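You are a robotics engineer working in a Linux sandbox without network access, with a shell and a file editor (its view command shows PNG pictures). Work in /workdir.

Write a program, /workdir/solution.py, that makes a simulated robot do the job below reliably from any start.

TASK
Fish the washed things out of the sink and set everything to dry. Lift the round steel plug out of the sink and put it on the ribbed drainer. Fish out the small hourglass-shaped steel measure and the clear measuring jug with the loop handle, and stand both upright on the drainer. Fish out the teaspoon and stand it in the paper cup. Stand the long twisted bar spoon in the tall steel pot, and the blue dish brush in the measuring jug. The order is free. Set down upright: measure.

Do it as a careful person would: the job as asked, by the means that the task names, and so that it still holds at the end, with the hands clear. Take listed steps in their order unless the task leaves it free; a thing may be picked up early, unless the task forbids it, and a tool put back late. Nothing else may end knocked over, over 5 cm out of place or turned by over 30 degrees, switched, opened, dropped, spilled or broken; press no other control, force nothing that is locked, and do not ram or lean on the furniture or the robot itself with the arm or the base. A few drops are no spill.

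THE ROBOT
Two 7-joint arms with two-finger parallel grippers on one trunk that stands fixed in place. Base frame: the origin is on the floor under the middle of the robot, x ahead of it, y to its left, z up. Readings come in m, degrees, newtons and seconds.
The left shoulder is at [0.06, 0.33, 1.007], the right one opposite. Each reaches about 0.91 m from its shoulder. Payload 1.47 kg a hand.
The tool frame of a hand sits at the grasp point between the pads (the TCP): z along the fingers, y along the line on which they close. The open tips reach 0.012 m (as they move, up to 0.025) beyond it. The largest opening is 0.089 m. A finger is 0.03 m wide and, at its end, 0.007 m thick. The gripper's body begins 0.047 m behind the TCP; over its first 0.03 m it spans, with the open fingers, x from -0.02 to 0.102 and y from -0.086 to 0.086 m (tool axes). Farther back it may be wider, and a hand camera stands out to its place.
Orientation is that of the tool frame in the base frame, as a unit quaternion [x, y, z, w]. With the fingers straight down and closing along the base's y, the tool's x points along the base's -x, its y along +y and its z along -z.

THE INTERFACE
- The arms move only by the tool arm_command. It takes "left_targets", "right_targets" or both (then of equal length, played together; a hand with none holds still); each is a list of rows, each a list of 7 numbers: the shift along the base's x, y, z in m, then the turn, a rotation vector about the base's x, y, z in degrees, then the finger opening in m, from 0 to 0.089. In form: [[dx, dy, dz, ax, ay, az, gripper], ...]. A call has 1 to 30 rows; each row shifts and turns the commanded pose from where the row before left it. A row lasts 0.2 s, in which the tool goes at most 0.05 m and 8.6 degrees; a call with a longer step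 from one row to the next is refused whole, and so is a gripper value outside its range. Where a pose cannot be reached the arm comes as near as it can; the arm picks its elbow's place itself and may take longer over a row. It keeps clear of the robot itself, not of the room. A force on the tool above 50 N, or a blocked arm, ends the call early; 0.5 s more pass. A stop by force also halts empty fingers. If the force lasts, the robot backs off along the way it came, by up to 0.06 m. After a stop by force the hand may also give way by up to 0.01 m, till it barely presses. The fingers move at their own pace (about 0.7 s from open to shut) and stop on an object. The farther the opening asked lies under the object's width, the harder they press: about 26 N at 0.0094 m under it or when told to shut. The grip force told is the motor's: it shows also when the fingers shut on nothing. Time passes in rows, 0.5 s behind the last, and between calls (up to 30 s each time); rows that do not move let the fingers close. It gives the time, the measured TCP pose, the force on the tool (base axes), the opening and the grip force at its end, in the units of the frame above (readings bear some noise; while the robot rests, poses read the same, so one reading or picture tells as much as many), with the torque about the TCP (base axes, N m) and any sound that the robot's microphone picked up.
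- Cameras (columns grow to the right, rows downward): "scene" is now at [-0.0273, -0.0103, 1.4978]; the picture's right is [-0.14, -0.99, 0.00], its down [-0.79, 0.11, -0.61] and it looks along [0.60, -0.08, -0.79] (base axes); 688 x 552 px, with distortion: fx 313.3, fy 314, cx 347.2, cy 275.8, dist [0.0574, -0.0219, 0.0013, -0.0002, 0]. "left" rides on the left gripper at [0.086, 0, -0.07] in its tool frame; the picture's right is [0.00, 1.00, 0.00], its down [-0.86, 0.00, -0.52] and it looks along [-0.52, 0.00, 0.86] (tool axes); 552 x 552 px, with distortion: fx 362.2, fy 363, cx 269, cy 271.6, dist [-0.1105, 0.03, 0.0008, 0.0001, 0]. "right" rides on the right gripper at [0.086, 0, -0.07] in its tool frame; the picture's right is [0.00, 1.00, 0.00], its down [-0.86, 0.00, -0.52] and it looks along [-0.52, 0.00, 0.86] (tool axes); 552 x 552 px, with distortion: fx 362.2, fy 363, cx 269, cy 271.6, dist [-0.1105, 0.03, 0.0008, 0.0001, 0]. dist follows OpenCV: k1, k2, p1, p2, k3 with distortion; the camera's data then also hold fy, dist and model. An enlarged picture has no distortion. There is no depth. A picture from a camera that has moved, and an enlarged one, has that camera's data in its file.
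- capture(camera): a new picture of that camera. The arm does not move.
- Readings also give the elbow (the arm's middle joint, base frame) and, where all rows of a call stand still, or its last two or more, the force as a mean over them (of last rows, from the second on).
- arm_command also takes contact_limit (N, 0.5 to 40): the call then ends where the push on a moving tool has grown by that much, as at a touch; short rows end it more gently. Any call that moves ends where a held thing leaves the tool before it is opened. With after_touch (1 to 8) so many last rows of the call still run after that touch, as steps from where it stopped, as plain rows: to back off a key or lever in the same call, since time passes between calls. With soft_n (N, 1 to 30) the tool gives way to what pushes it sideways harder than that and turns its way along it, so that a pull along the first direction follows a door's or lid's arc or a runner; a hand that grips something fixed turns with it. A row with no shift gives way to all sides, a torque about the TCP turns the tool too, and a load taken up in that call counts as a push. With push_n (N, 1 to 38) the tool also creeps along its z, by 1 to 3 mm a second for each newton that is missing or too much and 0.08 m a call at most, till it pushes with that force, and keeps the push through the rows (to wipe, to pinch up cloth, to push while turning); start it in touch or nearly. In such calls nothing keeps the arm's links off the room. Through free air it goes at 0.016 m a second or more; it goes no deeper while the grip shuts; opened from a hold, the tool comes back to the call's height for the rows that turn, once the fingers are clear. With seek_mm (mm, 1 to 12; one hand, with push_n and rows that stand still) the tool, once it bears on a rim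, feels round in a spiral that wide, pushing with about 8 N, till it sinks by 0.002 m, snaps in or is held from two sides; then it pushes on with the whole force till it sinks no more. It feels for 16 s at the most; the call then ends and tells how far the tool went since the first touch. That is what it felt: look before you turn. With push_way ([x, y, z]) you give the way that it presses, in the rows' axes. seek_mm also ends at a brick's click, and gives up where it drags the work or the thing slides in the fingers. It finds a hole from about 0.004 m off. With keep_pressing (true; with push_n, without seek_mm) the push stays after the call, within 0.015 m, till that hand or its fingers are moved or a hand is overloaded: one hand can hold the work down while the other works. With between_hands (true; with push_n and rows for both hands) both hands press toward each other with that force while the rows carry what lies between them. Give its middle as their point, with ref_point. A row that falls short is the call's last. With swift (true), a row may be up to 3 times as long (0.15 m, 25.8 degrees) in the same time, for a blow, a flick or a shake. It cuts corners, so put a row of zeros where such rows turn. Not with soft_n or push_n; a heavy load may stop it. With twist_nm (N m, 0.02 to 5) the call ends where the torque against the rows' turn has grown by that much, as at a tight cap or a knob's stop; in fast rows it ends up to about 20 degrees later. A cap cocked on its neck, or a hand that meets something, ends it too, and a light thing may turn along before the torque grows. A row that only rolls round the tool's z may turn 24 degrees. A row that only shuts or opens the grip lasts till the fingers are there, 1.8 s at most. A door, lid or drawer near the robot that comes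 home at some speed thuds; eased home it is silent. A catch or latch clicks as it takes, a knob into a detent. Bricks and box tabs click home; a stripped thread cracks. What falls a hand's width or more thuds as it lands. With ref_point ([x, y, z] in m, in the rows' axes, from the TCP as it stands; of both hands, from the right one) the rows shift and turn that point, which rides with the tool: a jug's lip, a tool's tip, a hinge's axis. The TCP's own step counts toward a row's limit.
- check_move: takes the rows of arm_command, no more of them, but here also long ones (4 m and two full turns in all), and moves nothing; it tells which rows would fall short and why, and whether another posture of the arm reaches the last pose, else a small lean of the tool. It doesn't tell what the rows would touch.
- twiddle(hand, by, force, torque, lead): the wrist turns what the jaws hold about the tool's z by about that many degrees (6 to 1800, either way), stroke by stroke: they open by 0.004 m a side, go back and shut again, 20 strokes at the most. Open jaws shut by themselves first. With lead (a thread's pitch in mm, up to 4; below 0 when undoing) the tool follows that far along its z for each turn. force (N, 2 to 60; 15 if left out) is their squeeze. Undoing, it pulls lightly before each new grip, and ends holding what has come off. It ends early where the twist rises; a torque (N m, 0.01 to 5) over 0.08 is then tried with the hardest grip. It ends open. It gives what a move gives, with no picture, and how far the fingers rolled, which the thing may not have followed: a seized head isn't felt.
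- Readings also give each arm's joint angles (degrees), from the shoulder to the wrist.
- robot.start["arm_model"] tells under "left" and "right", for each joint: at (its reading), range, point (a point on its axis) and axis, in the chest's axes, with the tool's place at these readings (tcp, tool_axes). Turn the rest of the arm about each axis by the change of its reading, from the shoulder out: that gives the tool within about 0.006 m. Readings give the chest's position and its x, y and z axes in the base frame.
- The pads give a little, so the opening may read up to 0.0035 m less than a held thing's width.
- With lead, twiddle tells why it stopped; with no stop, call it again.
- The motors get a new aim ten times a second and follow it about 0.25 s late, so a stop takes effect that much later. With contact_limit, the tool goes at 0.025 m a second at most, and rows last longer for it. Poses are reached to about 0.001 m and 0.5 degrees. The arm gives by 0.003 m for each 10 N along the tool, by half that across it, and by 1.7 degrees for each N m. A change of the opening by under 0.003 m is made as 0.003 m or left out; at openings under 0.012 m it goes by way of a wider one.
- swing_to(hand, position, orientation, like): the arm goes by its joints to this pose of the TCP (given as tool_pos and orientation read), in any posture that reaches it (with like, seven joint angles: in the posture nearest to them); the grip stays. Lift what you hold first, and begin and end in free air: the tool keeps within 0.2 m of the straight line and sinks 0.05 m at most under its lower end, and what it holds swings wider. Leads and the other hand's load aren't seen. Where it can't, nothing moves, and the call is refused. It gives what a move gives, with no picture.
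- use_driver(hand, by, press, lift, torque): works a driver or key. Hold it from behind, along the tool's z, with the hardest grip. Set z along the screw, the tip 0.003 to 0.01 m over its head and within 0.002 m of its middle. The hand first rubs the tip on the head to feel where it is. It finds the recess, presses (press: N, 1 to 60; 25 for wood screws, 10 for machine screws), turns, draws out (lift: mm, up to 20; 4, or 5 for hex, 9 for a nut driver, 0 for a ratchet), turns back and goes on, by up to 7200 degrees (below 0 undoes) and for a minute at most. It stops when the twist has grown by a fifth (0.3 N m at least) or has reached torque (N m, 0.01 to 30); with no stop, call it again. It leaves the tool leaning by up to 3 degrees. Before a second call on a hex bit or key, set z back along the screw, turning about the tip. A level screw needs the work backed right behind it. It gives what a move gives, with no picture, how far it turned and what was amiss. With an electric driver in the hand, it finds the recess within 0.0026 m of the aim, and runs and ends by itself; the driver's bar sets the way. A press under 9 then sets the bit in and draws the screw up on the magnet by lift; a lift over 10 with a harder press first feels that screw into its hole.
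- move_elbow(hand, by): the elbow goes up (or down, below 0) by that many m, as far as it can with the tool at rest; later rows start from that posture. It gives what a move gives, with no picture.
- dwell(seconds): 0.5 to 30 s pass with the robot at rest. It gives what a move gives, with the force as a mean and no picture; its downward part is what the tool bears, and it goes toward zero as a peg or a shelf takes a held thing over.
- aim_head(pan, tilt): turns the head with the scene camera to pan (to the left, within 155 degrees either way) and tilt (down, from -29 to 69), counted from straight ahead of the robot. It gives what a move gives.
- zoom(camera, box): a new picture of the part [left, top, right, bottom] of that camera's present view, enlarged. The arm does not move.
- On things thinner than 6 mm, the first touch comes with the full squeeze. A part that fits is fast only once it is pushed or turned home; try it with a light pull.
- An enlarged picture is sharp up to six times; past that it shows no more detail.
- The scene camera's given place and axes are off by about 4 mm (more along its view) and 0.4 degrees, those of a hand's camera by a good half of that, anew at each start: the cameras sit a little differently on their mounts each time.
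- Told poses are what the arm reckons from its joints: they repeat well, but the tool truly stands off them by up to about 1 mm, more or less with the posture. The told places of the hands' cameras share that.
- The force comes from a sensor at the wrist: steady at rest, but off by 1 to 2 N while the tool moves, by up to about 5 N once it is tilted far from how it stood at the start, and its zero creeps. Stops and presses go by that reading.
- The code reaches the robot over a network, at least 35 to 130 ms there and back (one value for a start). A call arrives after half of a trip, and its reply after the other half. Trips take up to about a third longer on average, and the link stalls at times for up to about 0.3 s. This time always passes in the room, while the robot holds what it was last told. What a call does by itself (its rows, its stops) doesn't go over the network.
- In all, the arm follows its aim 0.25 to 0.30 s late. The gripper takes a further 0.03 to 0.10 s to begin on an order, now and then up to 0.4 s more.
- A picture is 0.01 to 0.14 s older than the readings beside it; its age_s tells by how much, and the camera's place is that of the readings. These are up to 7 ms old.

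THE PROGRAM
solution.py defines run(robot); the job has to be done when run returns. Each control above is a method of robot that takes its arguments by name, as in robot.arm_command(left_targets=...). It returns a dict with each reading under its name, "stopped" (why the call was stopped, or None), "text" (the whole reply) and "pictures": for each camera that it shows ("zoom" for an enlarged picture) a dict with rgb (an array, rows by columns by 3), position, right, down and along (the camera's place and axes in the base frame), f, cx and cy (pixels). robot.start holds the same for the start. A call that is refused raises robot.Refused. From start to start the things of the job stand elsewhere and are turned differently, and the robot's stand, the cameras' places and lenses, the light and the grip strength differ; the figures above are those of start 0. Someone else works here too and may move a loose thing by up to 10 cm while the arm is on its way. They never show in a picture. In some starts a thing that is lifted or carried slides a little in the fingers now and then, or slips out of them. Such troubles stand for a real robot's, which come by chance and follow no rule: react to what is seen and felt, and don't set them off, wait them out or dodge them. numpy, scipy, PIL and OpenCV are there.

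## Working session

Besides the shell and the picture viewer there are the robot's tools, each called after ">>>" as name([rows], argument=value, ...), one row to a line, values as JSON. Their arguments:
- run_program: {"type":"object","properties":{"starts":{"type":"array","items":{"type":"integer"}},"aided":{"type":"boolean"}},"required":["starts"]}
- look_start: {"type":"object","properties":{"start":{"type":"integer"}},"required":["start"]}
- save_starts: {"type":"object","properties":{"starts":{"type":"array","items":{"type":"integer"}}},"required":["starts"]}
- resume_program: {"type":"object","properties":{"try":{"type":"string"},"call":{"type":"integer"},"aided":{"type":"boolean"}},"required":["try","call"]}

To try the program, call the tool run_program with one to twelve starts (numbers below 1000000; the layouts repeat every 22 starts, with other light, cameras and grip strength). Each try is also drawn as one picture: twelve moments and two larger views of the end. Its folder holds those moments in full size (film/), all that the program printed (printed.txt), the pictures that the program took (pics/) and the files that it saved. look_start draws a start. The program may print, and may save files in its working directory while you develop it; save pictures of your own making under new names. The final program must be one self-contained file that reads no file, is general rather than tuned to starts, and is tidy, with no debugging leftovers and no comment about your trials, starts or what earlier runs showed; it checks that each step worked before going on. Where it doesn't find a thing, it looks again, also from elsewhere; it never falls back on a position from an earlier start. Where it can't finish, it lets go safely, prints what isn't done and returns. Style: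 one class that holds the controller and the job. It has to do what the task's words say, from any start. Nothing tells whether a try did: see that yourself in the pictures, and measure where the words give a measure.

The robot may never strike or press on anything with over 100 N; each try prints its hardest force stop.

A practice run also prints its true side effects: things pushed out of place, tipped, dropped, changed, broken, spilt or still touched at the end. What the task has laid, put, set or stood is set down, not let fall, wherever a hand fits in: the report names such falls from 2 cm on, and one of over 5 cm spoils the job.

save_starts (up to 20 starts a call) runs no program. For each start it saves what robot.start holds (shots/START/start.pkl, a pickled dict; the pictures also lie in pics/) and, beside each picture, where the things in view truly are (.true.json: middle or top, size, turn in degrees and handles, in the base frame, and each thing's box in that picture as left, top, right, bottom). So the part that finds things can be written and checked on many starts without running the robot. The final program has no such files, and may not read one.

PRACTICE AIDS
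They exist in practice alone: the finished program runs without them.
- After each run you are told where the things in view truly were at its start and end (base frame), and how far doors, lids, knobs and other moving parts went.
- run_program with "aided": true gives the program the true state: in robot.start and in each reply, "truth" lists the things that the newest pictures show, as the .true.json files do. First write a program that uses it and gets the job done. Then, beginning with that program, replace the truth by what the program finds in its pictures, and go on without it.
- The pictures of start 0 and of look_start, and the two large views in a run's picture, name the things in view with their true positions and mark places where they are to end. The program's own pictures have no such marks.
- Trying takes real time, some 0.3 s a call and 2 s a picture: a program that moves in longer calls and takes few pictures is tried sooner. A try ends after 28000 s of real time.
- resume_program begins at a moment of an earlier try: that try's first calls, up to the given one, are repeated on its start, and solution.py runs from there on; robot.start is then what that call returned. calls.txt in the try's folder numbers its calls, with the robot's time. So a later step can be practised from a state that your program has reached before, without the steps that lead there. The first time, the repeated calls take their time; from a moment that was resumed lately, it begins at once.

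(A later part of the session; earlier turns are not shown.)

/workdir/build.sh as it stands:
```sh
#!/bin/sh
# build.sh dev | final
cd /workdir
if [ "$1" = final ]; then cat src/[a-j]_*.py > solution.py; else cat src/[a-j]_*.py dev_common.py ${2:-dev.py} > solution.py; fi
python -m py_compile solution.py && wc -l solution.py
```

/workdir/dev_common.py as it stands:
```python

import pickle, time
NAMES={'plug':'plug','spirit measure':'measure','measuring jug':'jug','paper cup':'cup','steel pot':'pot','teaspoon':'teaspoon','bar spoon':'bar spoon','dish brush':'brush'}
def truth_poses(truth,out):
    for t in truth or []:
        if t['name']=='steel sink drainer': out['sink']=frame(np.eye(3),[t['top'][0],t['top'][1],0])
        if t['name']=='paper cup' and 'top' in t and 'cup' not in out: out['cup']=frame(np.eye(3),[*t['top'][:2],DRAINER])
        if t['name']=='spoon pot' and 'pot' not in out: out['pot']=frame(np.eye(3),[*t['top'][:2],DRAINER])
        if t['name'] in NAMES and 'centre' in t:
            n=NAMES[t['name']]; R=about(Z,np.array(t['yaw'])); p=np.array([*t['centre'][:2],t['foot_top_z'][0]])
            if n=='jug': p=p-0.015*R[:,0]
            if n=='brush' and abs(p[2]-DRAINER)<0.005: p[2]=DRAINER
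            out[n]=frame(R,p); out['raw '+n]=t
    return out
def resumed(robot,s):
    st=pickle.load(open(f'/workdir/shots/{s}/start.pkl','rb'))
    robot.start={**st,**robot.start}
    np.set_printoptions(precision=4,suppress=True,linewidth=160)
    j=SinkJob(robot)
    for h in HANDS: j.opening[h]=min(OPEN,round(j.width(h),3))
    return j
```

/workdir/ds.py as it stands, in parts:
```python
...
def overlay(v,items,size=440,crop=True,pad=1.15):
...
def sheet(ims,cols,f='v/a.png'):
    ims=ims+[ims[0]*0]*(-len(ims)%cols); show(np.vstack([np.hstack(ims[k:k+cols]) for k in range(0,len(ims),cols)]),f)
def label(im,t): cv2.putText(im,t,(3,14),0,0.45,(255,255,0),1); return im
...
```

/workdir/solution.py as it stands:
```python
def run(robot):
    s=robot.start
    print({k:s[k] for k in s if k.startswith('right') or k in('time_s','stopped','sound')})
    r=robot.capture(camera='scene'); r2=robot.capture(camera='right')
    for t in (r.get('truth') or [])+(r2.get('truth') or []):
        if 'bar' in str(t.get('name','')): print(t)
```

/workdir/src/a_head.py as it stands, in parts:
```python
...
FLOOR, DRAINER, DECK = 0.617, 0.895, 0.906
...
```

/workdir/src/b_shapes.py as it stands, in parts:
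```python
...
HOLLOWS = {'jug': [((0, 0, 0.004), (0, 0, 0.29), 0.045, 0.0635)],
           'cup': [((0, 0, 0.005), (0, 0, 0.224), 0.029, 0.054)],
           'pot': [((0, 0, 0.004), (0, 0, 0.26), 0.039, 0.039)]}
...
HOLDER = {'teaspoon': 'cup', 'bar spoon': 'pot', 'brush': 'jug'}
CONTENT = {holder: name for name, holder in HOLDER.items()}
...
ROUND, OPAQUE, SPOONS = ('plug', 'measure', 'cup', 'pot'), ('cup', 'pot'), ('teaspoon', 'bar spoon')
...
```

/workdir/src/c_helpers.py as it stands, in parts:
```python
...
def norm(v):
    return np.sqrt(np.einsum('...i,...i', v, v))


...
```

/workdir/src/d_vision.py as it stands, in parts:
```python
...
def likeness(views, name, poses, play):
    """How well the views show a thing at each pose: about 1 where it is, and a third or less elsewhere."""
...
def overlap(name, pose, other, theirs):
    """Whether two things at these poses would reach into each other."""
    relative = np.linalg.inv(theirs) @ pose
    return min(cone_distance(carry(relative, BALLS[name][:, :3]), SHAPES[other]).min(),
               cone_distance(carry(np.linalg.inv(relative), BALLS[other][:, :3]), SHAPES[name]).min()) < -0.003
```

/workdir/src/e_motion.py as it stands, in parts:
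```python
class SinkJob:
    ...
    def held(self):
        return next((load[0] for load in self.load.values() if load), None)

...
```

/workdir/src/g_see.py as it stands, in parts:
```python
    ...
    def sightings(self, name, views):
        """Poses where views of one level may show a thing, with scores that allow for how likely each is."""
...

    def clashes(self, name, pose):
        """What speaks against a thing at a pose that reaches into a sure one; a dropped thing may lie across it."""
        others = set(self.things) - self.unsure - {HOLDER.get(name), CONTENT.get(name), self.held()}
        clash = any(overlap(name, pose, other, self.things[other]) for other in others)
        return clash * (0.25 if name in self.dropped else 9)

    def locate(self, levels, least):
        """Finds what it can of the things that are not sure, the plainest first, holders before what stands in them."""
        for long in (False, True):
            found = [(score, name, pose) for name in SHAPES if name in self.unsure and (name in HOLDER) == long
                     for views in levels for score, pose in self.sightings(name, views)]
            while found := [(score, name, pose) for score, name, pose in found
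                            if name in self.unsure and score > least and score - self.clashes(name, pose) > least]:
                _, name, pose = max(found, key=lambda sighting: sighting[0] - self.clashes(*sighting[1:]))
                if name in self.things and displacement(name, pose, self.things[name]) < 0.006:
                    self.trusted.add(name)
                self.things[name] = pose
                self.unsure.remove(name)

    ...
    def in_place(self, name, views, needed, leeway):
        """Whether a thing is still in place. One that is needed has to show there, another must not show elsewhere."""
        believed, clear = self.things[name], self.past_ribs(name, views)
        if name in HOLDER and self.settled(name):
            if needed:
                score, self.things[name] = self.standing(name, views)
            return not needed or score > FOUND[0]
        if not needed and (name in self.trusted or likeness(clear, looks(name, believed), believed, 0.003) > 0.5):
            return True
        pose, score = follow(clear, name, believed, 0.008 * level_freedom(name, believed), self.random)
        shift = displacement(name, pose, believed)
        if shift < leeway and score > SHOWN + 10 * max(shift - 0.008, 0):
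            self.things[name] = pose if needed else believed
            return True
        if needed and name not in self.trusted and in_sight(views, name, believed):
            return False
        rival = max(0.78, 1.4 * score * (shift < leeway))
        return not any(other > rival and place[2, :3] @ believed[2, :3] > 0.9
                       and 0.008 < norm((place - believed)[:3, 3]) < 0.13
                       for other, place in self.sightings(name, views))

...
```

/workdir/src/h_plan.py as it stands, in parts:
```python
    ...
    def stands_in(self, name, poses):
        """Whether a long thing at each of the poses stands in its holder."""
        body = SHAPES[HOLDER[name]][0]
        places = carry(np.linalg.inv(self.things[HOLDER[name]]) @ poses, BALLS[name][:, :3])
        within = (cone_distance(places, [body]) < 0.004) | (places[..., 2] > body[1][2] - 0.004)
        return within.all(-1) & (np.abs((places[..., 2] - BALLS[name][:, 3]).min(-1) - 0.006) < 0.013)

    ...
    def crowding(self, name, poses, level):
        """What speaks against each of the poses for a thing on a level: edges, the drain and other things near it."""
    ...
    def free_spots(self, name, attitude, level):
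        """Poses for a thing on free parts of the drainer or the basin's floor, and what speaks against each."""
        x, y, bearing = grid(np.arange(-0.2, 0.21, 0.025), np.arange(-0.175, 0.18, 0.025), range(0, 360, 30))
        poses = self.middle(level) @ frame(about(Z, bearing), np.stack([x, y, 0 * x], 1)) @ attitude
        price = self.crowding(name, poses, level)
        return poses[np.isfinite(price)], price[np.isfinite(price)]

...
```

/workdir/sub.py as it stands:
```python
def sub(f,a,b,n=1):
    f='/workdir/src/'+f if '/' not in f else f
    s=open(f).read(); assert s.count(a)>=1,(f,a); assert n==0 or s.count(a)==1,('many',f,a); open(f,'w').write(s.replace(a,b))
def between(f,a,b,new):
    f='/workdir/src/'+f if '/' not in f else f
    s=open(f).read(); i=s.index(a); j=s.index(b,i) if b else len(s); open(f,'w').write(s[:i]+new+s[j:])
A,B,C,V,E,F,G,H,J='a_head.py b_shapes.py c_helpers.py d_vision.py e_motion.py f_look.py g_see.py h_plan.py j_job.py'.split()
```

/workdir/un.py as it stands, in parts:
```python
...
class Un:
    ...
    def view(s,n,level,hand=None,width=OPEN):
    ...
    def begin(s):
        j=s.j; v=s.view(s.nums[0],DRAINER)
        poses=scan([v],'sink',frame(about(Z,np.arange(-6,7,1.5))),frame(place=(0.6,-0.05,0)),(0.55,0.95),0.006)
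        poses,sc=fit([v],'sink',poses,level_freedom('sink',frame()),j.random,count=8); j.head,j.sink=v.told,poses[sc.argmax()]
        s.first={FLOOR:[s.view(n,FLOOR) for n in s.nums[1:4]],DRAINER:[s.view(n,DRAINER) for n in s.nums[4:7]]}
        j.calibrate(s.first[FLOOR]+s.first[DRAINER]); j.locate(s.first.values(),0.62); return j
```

```bash
cd /workdir; cat > /tmp/t95.py <<'EOF'
exec(open('/workdir/un.py').read())
u=Un('runs/023_start95'); j=u.begin(); j.first_views=u.first
T0={n:p[:3,3].copy() for n,p in j.things.items()}
for n in ORDER: j.taken_from[n]=T0[n]; j.tries[n]=1
L={FLOOR:[u.view(n,FLOOR) for n in (311,315,317)],DRAINER:[u.view(n,DRAINER) for n in (320,323,325)]}
j.unsure={'jug','measure','plug'}; 
for n in ('teaspoon','bar spoon','brush'): del j.things[n]
j.locate(L.values(),0.55); print(j.unsure,{n:p[:3,3] for n,p in j.things.items()})
j.left_at['teaspoon']=np.array([0.52,0.5,0.895]); j.unsure.add('teaspoon')
j.left_at['bar spoon']=np.array([0.5,0.3,1.2]); j.dropped.add('bar spoon')
for r in range(2):
  for n in ('teaspoon','bar spoon'):
    F=sorted([f for V in L.values() for f in j.sightings(n,V)],key=lambda f:-f[0])
    for s,p in F[:6]: print(n,'%.2f'%s,j.clashes(n,p),p[:3,3],p[:3,0],p[2,2].round(2))
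  L[FLOOR]+=[u.view(n,FLOOR) for n in (327,330,336)]; L[DRAINER]+=[u.view(n,DRAINER) for n in (339,343,345)]
EOF
python /tmp/t95.py
```

```text
set() {'jug': array([0.368, 0.36 , 0.895]), 'pot': array([0.408, 0.197, 0.895]), 'cup': array([0.57 , 0.197, 0.895]), 'plug': array([0.453, 0.445, 0.895]), 'measure': array([0.381, 0.025, 0.617])}
teaspoon 0.59 0 [0.603 0.428 0.895] [-0.261  0.965  0.   ] 1.0
teaspoon 0.51 0 [0.604 0.424 0.913] [-0.225  0.966  0.127] -0.99
teaspoon 0.48 0 [0.606 0.389 0.895] [-0.364  0.932  0.   ] 1.0
teaspoon 0.45 9 [0.392 0.254 0.895] [-0.167 -0.986  0.   ] 1.0
teaspoon 0.43 0 [0.556 0.581 0.895] [-0.987 -0.163  0.   ] 1.0
teaspoon 0.42 0 [0.438 0.319 0.895] [-0.108  0.994  0.   ] 1.0
bar spoon 0.41 0.25 [0.437 0.326 0.895] [-0.026  1.     0.   ] 1.0
bar spoon 0.40 0.0 [0.602 0.441 0.895] [ 0.222 -0.975  0.   ] 1.0
bar spoon 0.39 0.0 [0.606 0.425 0.895] [ 0.205 -0.979  0.   ] 1.0
bar spoon 0.37 0.25 [0.438 0.315 0.895] [ 0.006 -1.     0.   ] 1.0
bar spoon 0.36 0.0 [0.624 0.352 0.895] [ 0.229 -0.973  0.   ] 1.0
bar spoon 0.33 0.25 [0.389 0.369 0.895] [-0.494 -0.869  0.   ] 1.0
teaspoon 0.55 0 [0.603 0.427 0.895] [-0.284  0.959  0.   ] 1.0
teaspoon 0.52 0 [0.602 0.425 0.9  ] [-0.254  0.967 -0.009] 1.0
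teaspoon 0.51 0 [0.604 0.424 0.913] [-0.228  0.964  0.139] -0.99
teaspoon 0.51 0 [0.602 0.426 0.897] [-0.286  0.956  0.07 ] 1.0
teaspoon 0.50 0 [0.544 0.218 0.96 ] [ 0.112 -0.152 -0.982] -0.17
teaspoon 0.49 0 [0.556 0.58  0.895] [-0.987 -0.163  0.   ] 1.0
bar spoon 0.41 0.25 [0.437 0.325 0.895] [-0.025  1.     0.   ] 1.0
bar spoon 0.39 0.0 [0.605 0.424 0.895] [ 0.209 -0.978  0.   ] 1.0
bar spoon 0.39 0.0 [0.602 0.441 0.895] [ 0.226 -0.974  0.   ] 1.0
bar spoon 0.37 0.25 [0.449 0.429 0.895] [-0.331 -0.944  0.   ] 1.0
bar spoon 0.37 0.0 [0.624 0.349 0.895] [ 0.23  -0.973  0.   ] 1.0
bar spoon 0.34 0.25 [0.444 0.42  0.895] [0.425 0.905 0.   ] 1.0
```

```bash
cd /workdir; cat >> /tmp/t90.py <<'EOF'
F=sorted(j.sightings('teaspoon',L[DRAINER]),key=lambda f:-f[0])
ims=[]
for s,p in F[1:4:2]:
    ims+=[label(overlay(v,[(MODELS['teaspoon'][0],p)],300,pad=1.8),'%.2f %.2f'%(s,likeness([v],'teaspoon',p,0.0012))) for v in L[DRAINER]+u.first[DRAINER]]
sheet(ims,6,'v/b.png')
EOF
python /tmp/t90.py >/dev/null
```

```text
(no output)
```

View /workdir/v/b.png

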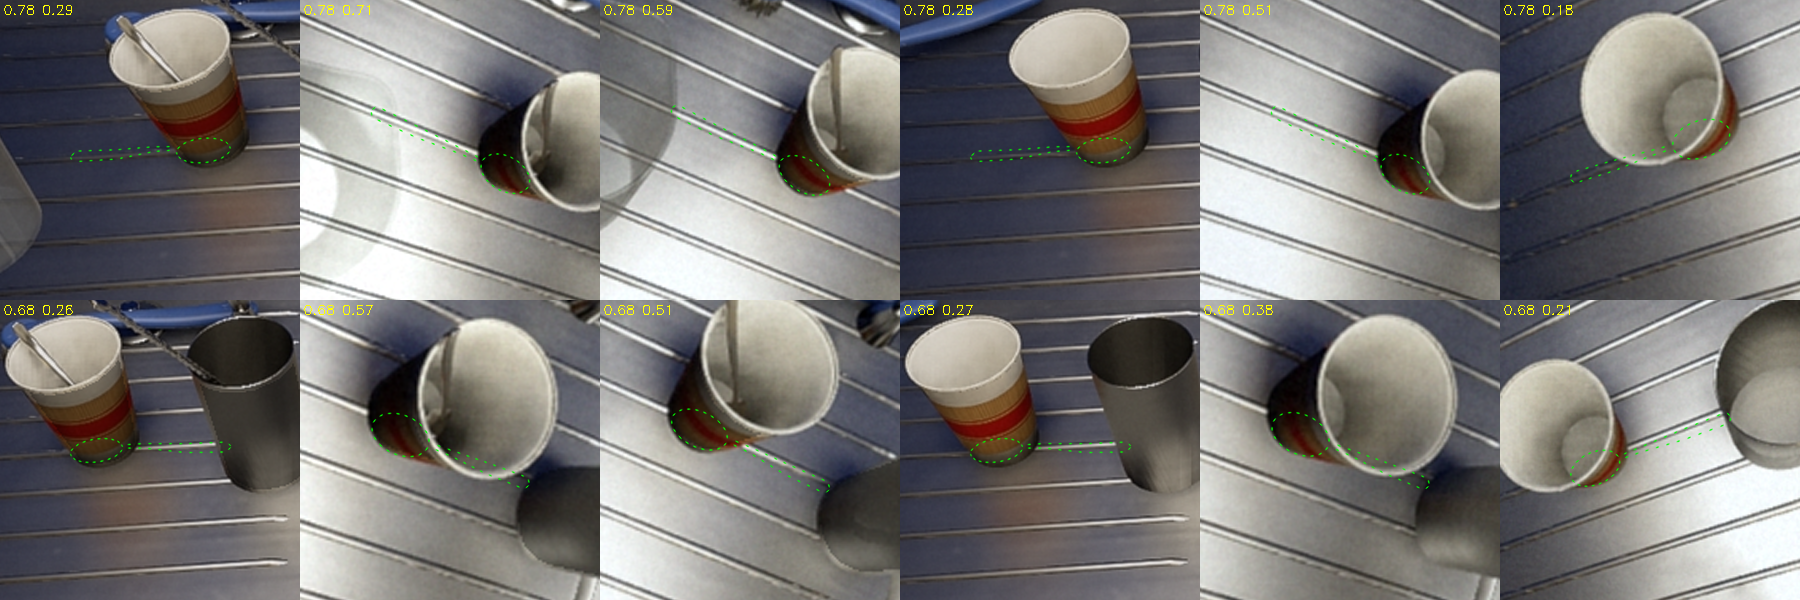

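```bash
cd /workdir; cat > /tmp/ed.py <<'EOF'
exec(open('/workdir/sub.py').read())
between(G,"    def clashes(self","    def locate(",'''    def clashes(self, name, pose):
        """What speaks against a thing at a pose that reaches into sure ones; a dropped one may lie across low ones."""
        others = set(self.things) - self.unsure - {name, CONTENT.get(name), self.held()}
        if HOLDER.get(name) in others and self.stands_in(name, pose):
            others.remove(HOLDER[name])
        return sum(0.25 if name in self.dropped and other not in HOLLOWS else 9
                   for other in others if overlap(name, pose, other, self.things[other]))

''')
sub(G,"""        return not any(other > rival and place[2, :3] @ believed[2, :3] > 0.9
                       and 0.008 < norm((place - believed)[:3, 3]) < 0.13
                       for other, place in self.sightings(name, views))""","""        return not any(other > rival and place[2, :3] @ believed[2, :3] > 0.9
                       and 0.008 < norm((place - believed)[:3, 3]) < 0.13 and not self.clashes(name, place)
                       for other, place in self.sightings(name, views))""")
sub(H,"""        price = self.crowding(name, poses, level)
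        return poses[np.isfinite""","""        along_ribs = (name in SPOONS and level == DRAINER) * np.sin(np.radians(bearing)) ** 4
        price = self.crowding(name, poses, level) + 1.5 * along_ribs
        return poses[np.isfinite""")
EOF
python /tmp/ed.py; cat off_plan.py; (python off_plan.py 0 1 2 3 4 5 6 7 8 9 10 > /tmp/op0.txt 2>&1 &) ; python off_plan.py 11 12 13 14 15 16 17 18 19 20 21 > /tmp/op1.txt 2>&1; sleep 20; cat /tmp/op0.txt /tmp/op1.txt
```

```text
import sys,json,pickle,time,glob,os
os.environ['OMP_NUM_THREADS']='1'; os.environ['OPENBLAS_NUM_THREADS']='1'
exec(''.join(open(f).read() for f in sorted(glob.glob('src/[a-j]_*.py')))+open('dev_common.py').read())
np.set_printoptions(precision=3,suppress=True,linewidth=160)
class Fake:
    class Refused(Exception): pass
    def __init__(s,st): s.start=st
def truth(s):
    T={}
    for k in (s,s+22):
        for c in ('scene','left','right'):
            try: truth_poses(json.load(open(f'shots/{k}/pics/000_{c}.true.json'))['things'],T)
            except FileNotFoundError: pass
    for f in glob.glob(f'runs/01[0-4]_start{s}/index.pkl'):
        T={**[d for d in pickle.load(open(f,'rb')) if d['tag'].startswith('survey')][-1]['T'],**T}
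    if 'sink' not in T: T['sink']=frame(np.eye(3),{8:(0.631,0.32,0),14:(0.631,0.32,0)}[s])
    return T
def setup(s):
    j=SinkJob(Fake(pickle.load(open(f'shots/{s}/start.pkl','rb')))); T=truth(s)
    j.sink=T['sink']; j.things={n:T[n] for n in SHAPES if n in T}; j.unsure=set()
    for h in HANDS: j.state[h+'_joint angles']=np.degrees(PARKED)
    return j
def whole(j):
    out=[]
    for k in range(12):
        names=[n for n in ORDER if n in j.things and not j.settled(n) and (n not in HOLDER or j.settled(HOLDER[n]))]
        if not names: break
        t=time.time(); m=j.next_move(names); n=m.name
        if not np.isfinite(m.cost): out.append(f'FAIL {names}'); break
        if m.aim=='drag':
            out.append(f'{n[:4]}:{m.hand[0]} DRAG {m.cost:.1f} {m.shift[:2]}'); j.things[n]=shifted(j.things[n],m.shift); j.laid_aside[n]+=1; continue
        j.move=m; j.load[m.hand]=(n,np.linalg.inv(m.grip))
        try: p,fin=j.choose_put(m.hand)
        except RuntimeError: out.append(f'{n} NOPUT'); continue
        finally: j.load[m.hand]=None
        if fin!=(m.aim=='end'): out.append('SWITCHED')
        W=j.things[n]@m.grip; tilt=np.degrees(np.arccos(np.clip(-W[2,2],-1,1))); tilt2=np.degrees(np.arccos(np.clip(-(p[3]@m.grip)[2,2],-1,1)))
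        out.append(f"{n[:4]}:{m.hand[0]}{'' if m.aim=='end' else '*B' if p[3][2,3]<0.8 else '*D'} {m.cost:.1f}/{p[0]:.1f} t{tilt:.0f}>{tilt2:.0f} {time.time()-t:.0f}s")
        j.things[n]=p[3]
        if m.aim!='end': j.laid_aside[n]+=1
    return ' | '.join(out)
if __name__=='__main__':
    for s in map(int,sys.argv[1:]): print(s,whole(setup(s)),flush=True)
0 jug:r 1.9/1.3 t20>20 2s | meas:r 1.6/1.4 t15>15 2s | brus:l 2.0/0.1 t11>70 2s | plug:r 4.4/4.4 t0>0 1s | bar :l 1.5/0.4 t18>107 1s | teas:r*B 7.3/3.9 t4>4 12s | teas:r 4.7/3.8 t15>51 1s
1 jug:l 3.3/3.2 t4>4 2s | meas:l 1.3/0.5 t30>30 2s | brus:r 1.3/0.1 t52>60 2s | plug:l 3.0/0.1 t30>30 1s | bar :l 0.0/0.0 t30>37 0s | teas:r DRAG 9.1 [-0.078 -0.078] | teas:r 2.3/2.2 t30>38 1s
2 jug:l 1.9/1.3 t4>4 4s | meas:l 0.2/0.0 t15>15 5s | plug:l 2.1/1.9 t0>0 4s | teas:r 2.9/2.2 t30>38 1s | brus:l 0.4/0.1 t4>70 1s | bar :r 0.1/0.0 t30>46 1s
3 jug:r 4.2/3.6 t20>20 1s | meas:l 3.1/0.9 t30>30 1s | plug:l 3.9/2.5 t15>15 1s | brus:l 0.2/0.1 t30>36 1s | bar :l 0.4/0.0 t30>46 0s | teas:r*B 10.0/3.5 t31>31 7s | teas:l 3.3/2.2 t30>38 1s
4 jug:r 3.3/3.2 t4>4 1s | plug:l 3.9/0.5 t30>30 2s | brus:l 0.7/0.1 t4>70 2s | bar :l 1.3/0.1 t4>71 1s | meas:r 2.9/0.5 t30>30 1s | teas:r 5.4/4.6 t15>53 0s
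5 meas:r 1.0/0.8 t15>15 3s | bar :l 0.2/0.0 t15>52 2s | plug:r 1.2/1.2 t0>0 2s | jug:r*B 6.0/2.9 t4>4 9s | jug:l 2.5/2.4 t4>4 2s | brus:l 0.3/0.1 t30>36 1s | teas:r*B 5.7/2.2 t4>4 15s | teas:r 2.2/2.2 t30>38 1s
6 jug:l 3.1/3.0 t4>4 3s | meas:l 1.8/0.3 t30>30 1s | plug:l 3.4/3.4 t0>0 2s | brus:l 0.2/0.1 t30>36 2s | bar :r 0.9/0.0 t42>52 1s | teas:r*B 5.8/2.3 t4>4 18s | teas:l 2.2/2.2 t30>38 2s
7 plug:l 0.5/0.3 t0>0 4s | teas:r 2.2/2.2 t30>38 3s | bar :r 1.0/0.0 t42>35 2s | jug:r*B 5.2/2.0 t4>4 12s | jug:l 2.1/1.9 t4>4 2s | brus:l 0.2/0.1 t30>36 2s | meas:l 5.1/0.0 t30>30 1s
8 jug:l 2.4/0.4 t35>35 1s | meas:l 1.0/0.8 t15>15 3s | brus:l 0.4/0.1 t4>70 2s | plug:l 4.0/0.3 t30>30 1s | bar :r 0.1/0.1 t30>63 1s | teas:r*D 6.5/4.1 t15>15 12s | teas:l 3.7/2.5 t30>36 1s
9 jug:r 1.8/1.2 t20>20 2s | meas:r 4.0/0.4 t30>30 1s | plug:r 2.2/2.2 t0>0 2s | teas:r 4.0/2.2 t30>38 1s | brus:l 0.4/0.1 t30>36 2s | bar :r 0.1/0.0 t30>37 1s
10 jug:l 2.0/1.4 t20>20 4s | plug:l 4.9/1.3 t30>30 1s | brus:l 0.7/0.4 t4>108 2s | bar :l 0.1/0.0 t15>52 2s | meas:r 2.5/0.1 t42>42 1s | teas:r*B 6.6/2.9 t4>4 10s | teas:l 2.8/2.2 t30>38 1s
11 meas:l 1.4/0.8 t15>15 2s | bar :r 2.3/0.0 t52>44 2s | plug:l 4.6/0.4 t30>30 1s | jug:r*B 8.8/5.8 t4>4 8s | teas:r*B 6.3/2.3 t4>4 18s | teas:r 2.2/2.2 t30>38 2s | jug:l 4.4/4.3 t4>4 2s | brus:l 0.1/0.1 t30>36 1s
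12 meas:r 0.8/0.6 t15>15 4s | plug:l 0.9/0.0 t15>15 2s | teas:r 2.2/2.2 t30>38 3s | bar :r 0.1/0.1 t30>63 1s | jug:r 3.6/3.3 t4>4 1s | brus:l 2.5/1.1 t18>107 1s
13 jug:r 4.2/3.6 t20>20 1s | meas:l 0.2/0.1 t0>0 3s | plug:r 3.6/3.6 t0>0 3s | brus:l 1.7/0.8 t4>105 1s | bar :l 0.0/0.0 t30>37 0s | teas:r*B 8.4/2.5 t31>31 17s | teas:r 2.2/2.2 t30>38 1s
14 jug:l 1.7/0.6 t20>20 1s | meas:l 2.5/0.7 t30>30 2s | plug:r 4.4/4.4 t0>0 1s | brus:l 0.9/0.9 t15>63 1s | bar :l 0.8/0.0 t15>52 1s | teas:r*B 8.4/2.6 t18>18 15s | teas:r 2.6/2.5 t30>42 1s
15 jug:r 3.0/2.3 t20>20 1s | meas:r 2.9/2.7 t15>15 2s | teas:r 4.7/3.8 t15>51 1s | brus:l 0.5/0.3 t42>35 1s | bar :l 0.6/0.0 t42>35 1s | plug:r*B 8.3/5.8 t0>0 9s | plug:l 4.3/0.4 t0>0 1s
16 meas:r 1.5/1.3 t15>15 3s | bar :l 0.7/0.0 t30>37 2s | plug:r 3.8/3.4 t15>15 2s | jug:r*B 5.9/2.8 t4>4 12s | jug:l 2.2/1.4 t20>20 2s | brus:l 0.4/0.4 t15>51 1s | teas:r*B 9.7/6.0 t15>15 13s | teas:r 5.9/5.0 t15>57 1s
17 jug:r 3.5/2.8 t20>20 2s | meas:r 1.7/0.8 t30>30 2s | plug:r 3.7/3.7 t0>0 3s | brus:l 0.4/0.1 t4>70 1s | bar :l 0.4/0.0 t30>37 0s | teas:r DRAG 9.5 [0.11 0.  ] | teas:r 7.0/3.8 t15>51 1s
18 meas:l 0.3/0.1 t15>15 4s | plug:r 2.8/2.8 t0>0 2s | bar :l 1.6/0.0 t30>37 2s | jug:r 2.8/2.7 t4>4 2s | brus:l 0.4/0.1 t4>70 1s | teas:r DRAG 10.3 [ 0.055 -0.095] | teas:r*B 6.6/3.2 t4>4 16s | teas:r 3.1/3.1 t30>49 1s
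19 jug:r 1.4/1.3 t4>4 2s | meas:l 1.5/0.6 t15>15 2s | brus:l 2.0/0.1 t11>70 2s | plug:l 3.3/0.4 t30>30 1s | bar :l 1.1/0.4 t18>91 1s | teas:r*B 6.2/3.5 t4>4 13s | teas:l 3.1/2.2 t30>38 2s
20 jug:r 2.6/2.0 t20>20 2s | meas:l 3.5/0.1 t30>30 1s | plug:r 2.7/2.7 t0>0 2s | brus:l 0.7/0.3 t4>116 1s | bar :l 0.2/0.0 t15>52 1s | teas:r*B 6.1/2.6 t4>4 16s | teas:r 2.6/2.5 t30>42 1s
21 jug:r 3.1/2.9 t4>4 2s | meas:l 0.4/0.3 t15>15 3s | teas:r 3.8/3.1 t30>49 1s | brus:l 0.6/0.1 t4>70 1s | bar :r 1.9/0.0 t52>44 1s | plug:r 2.3/2.3 t0>0 1s
```

```bash
cd /workdir; ./build.sh dev; awk 'length>120' src/*.py
```

```text
1759 solution.py
```

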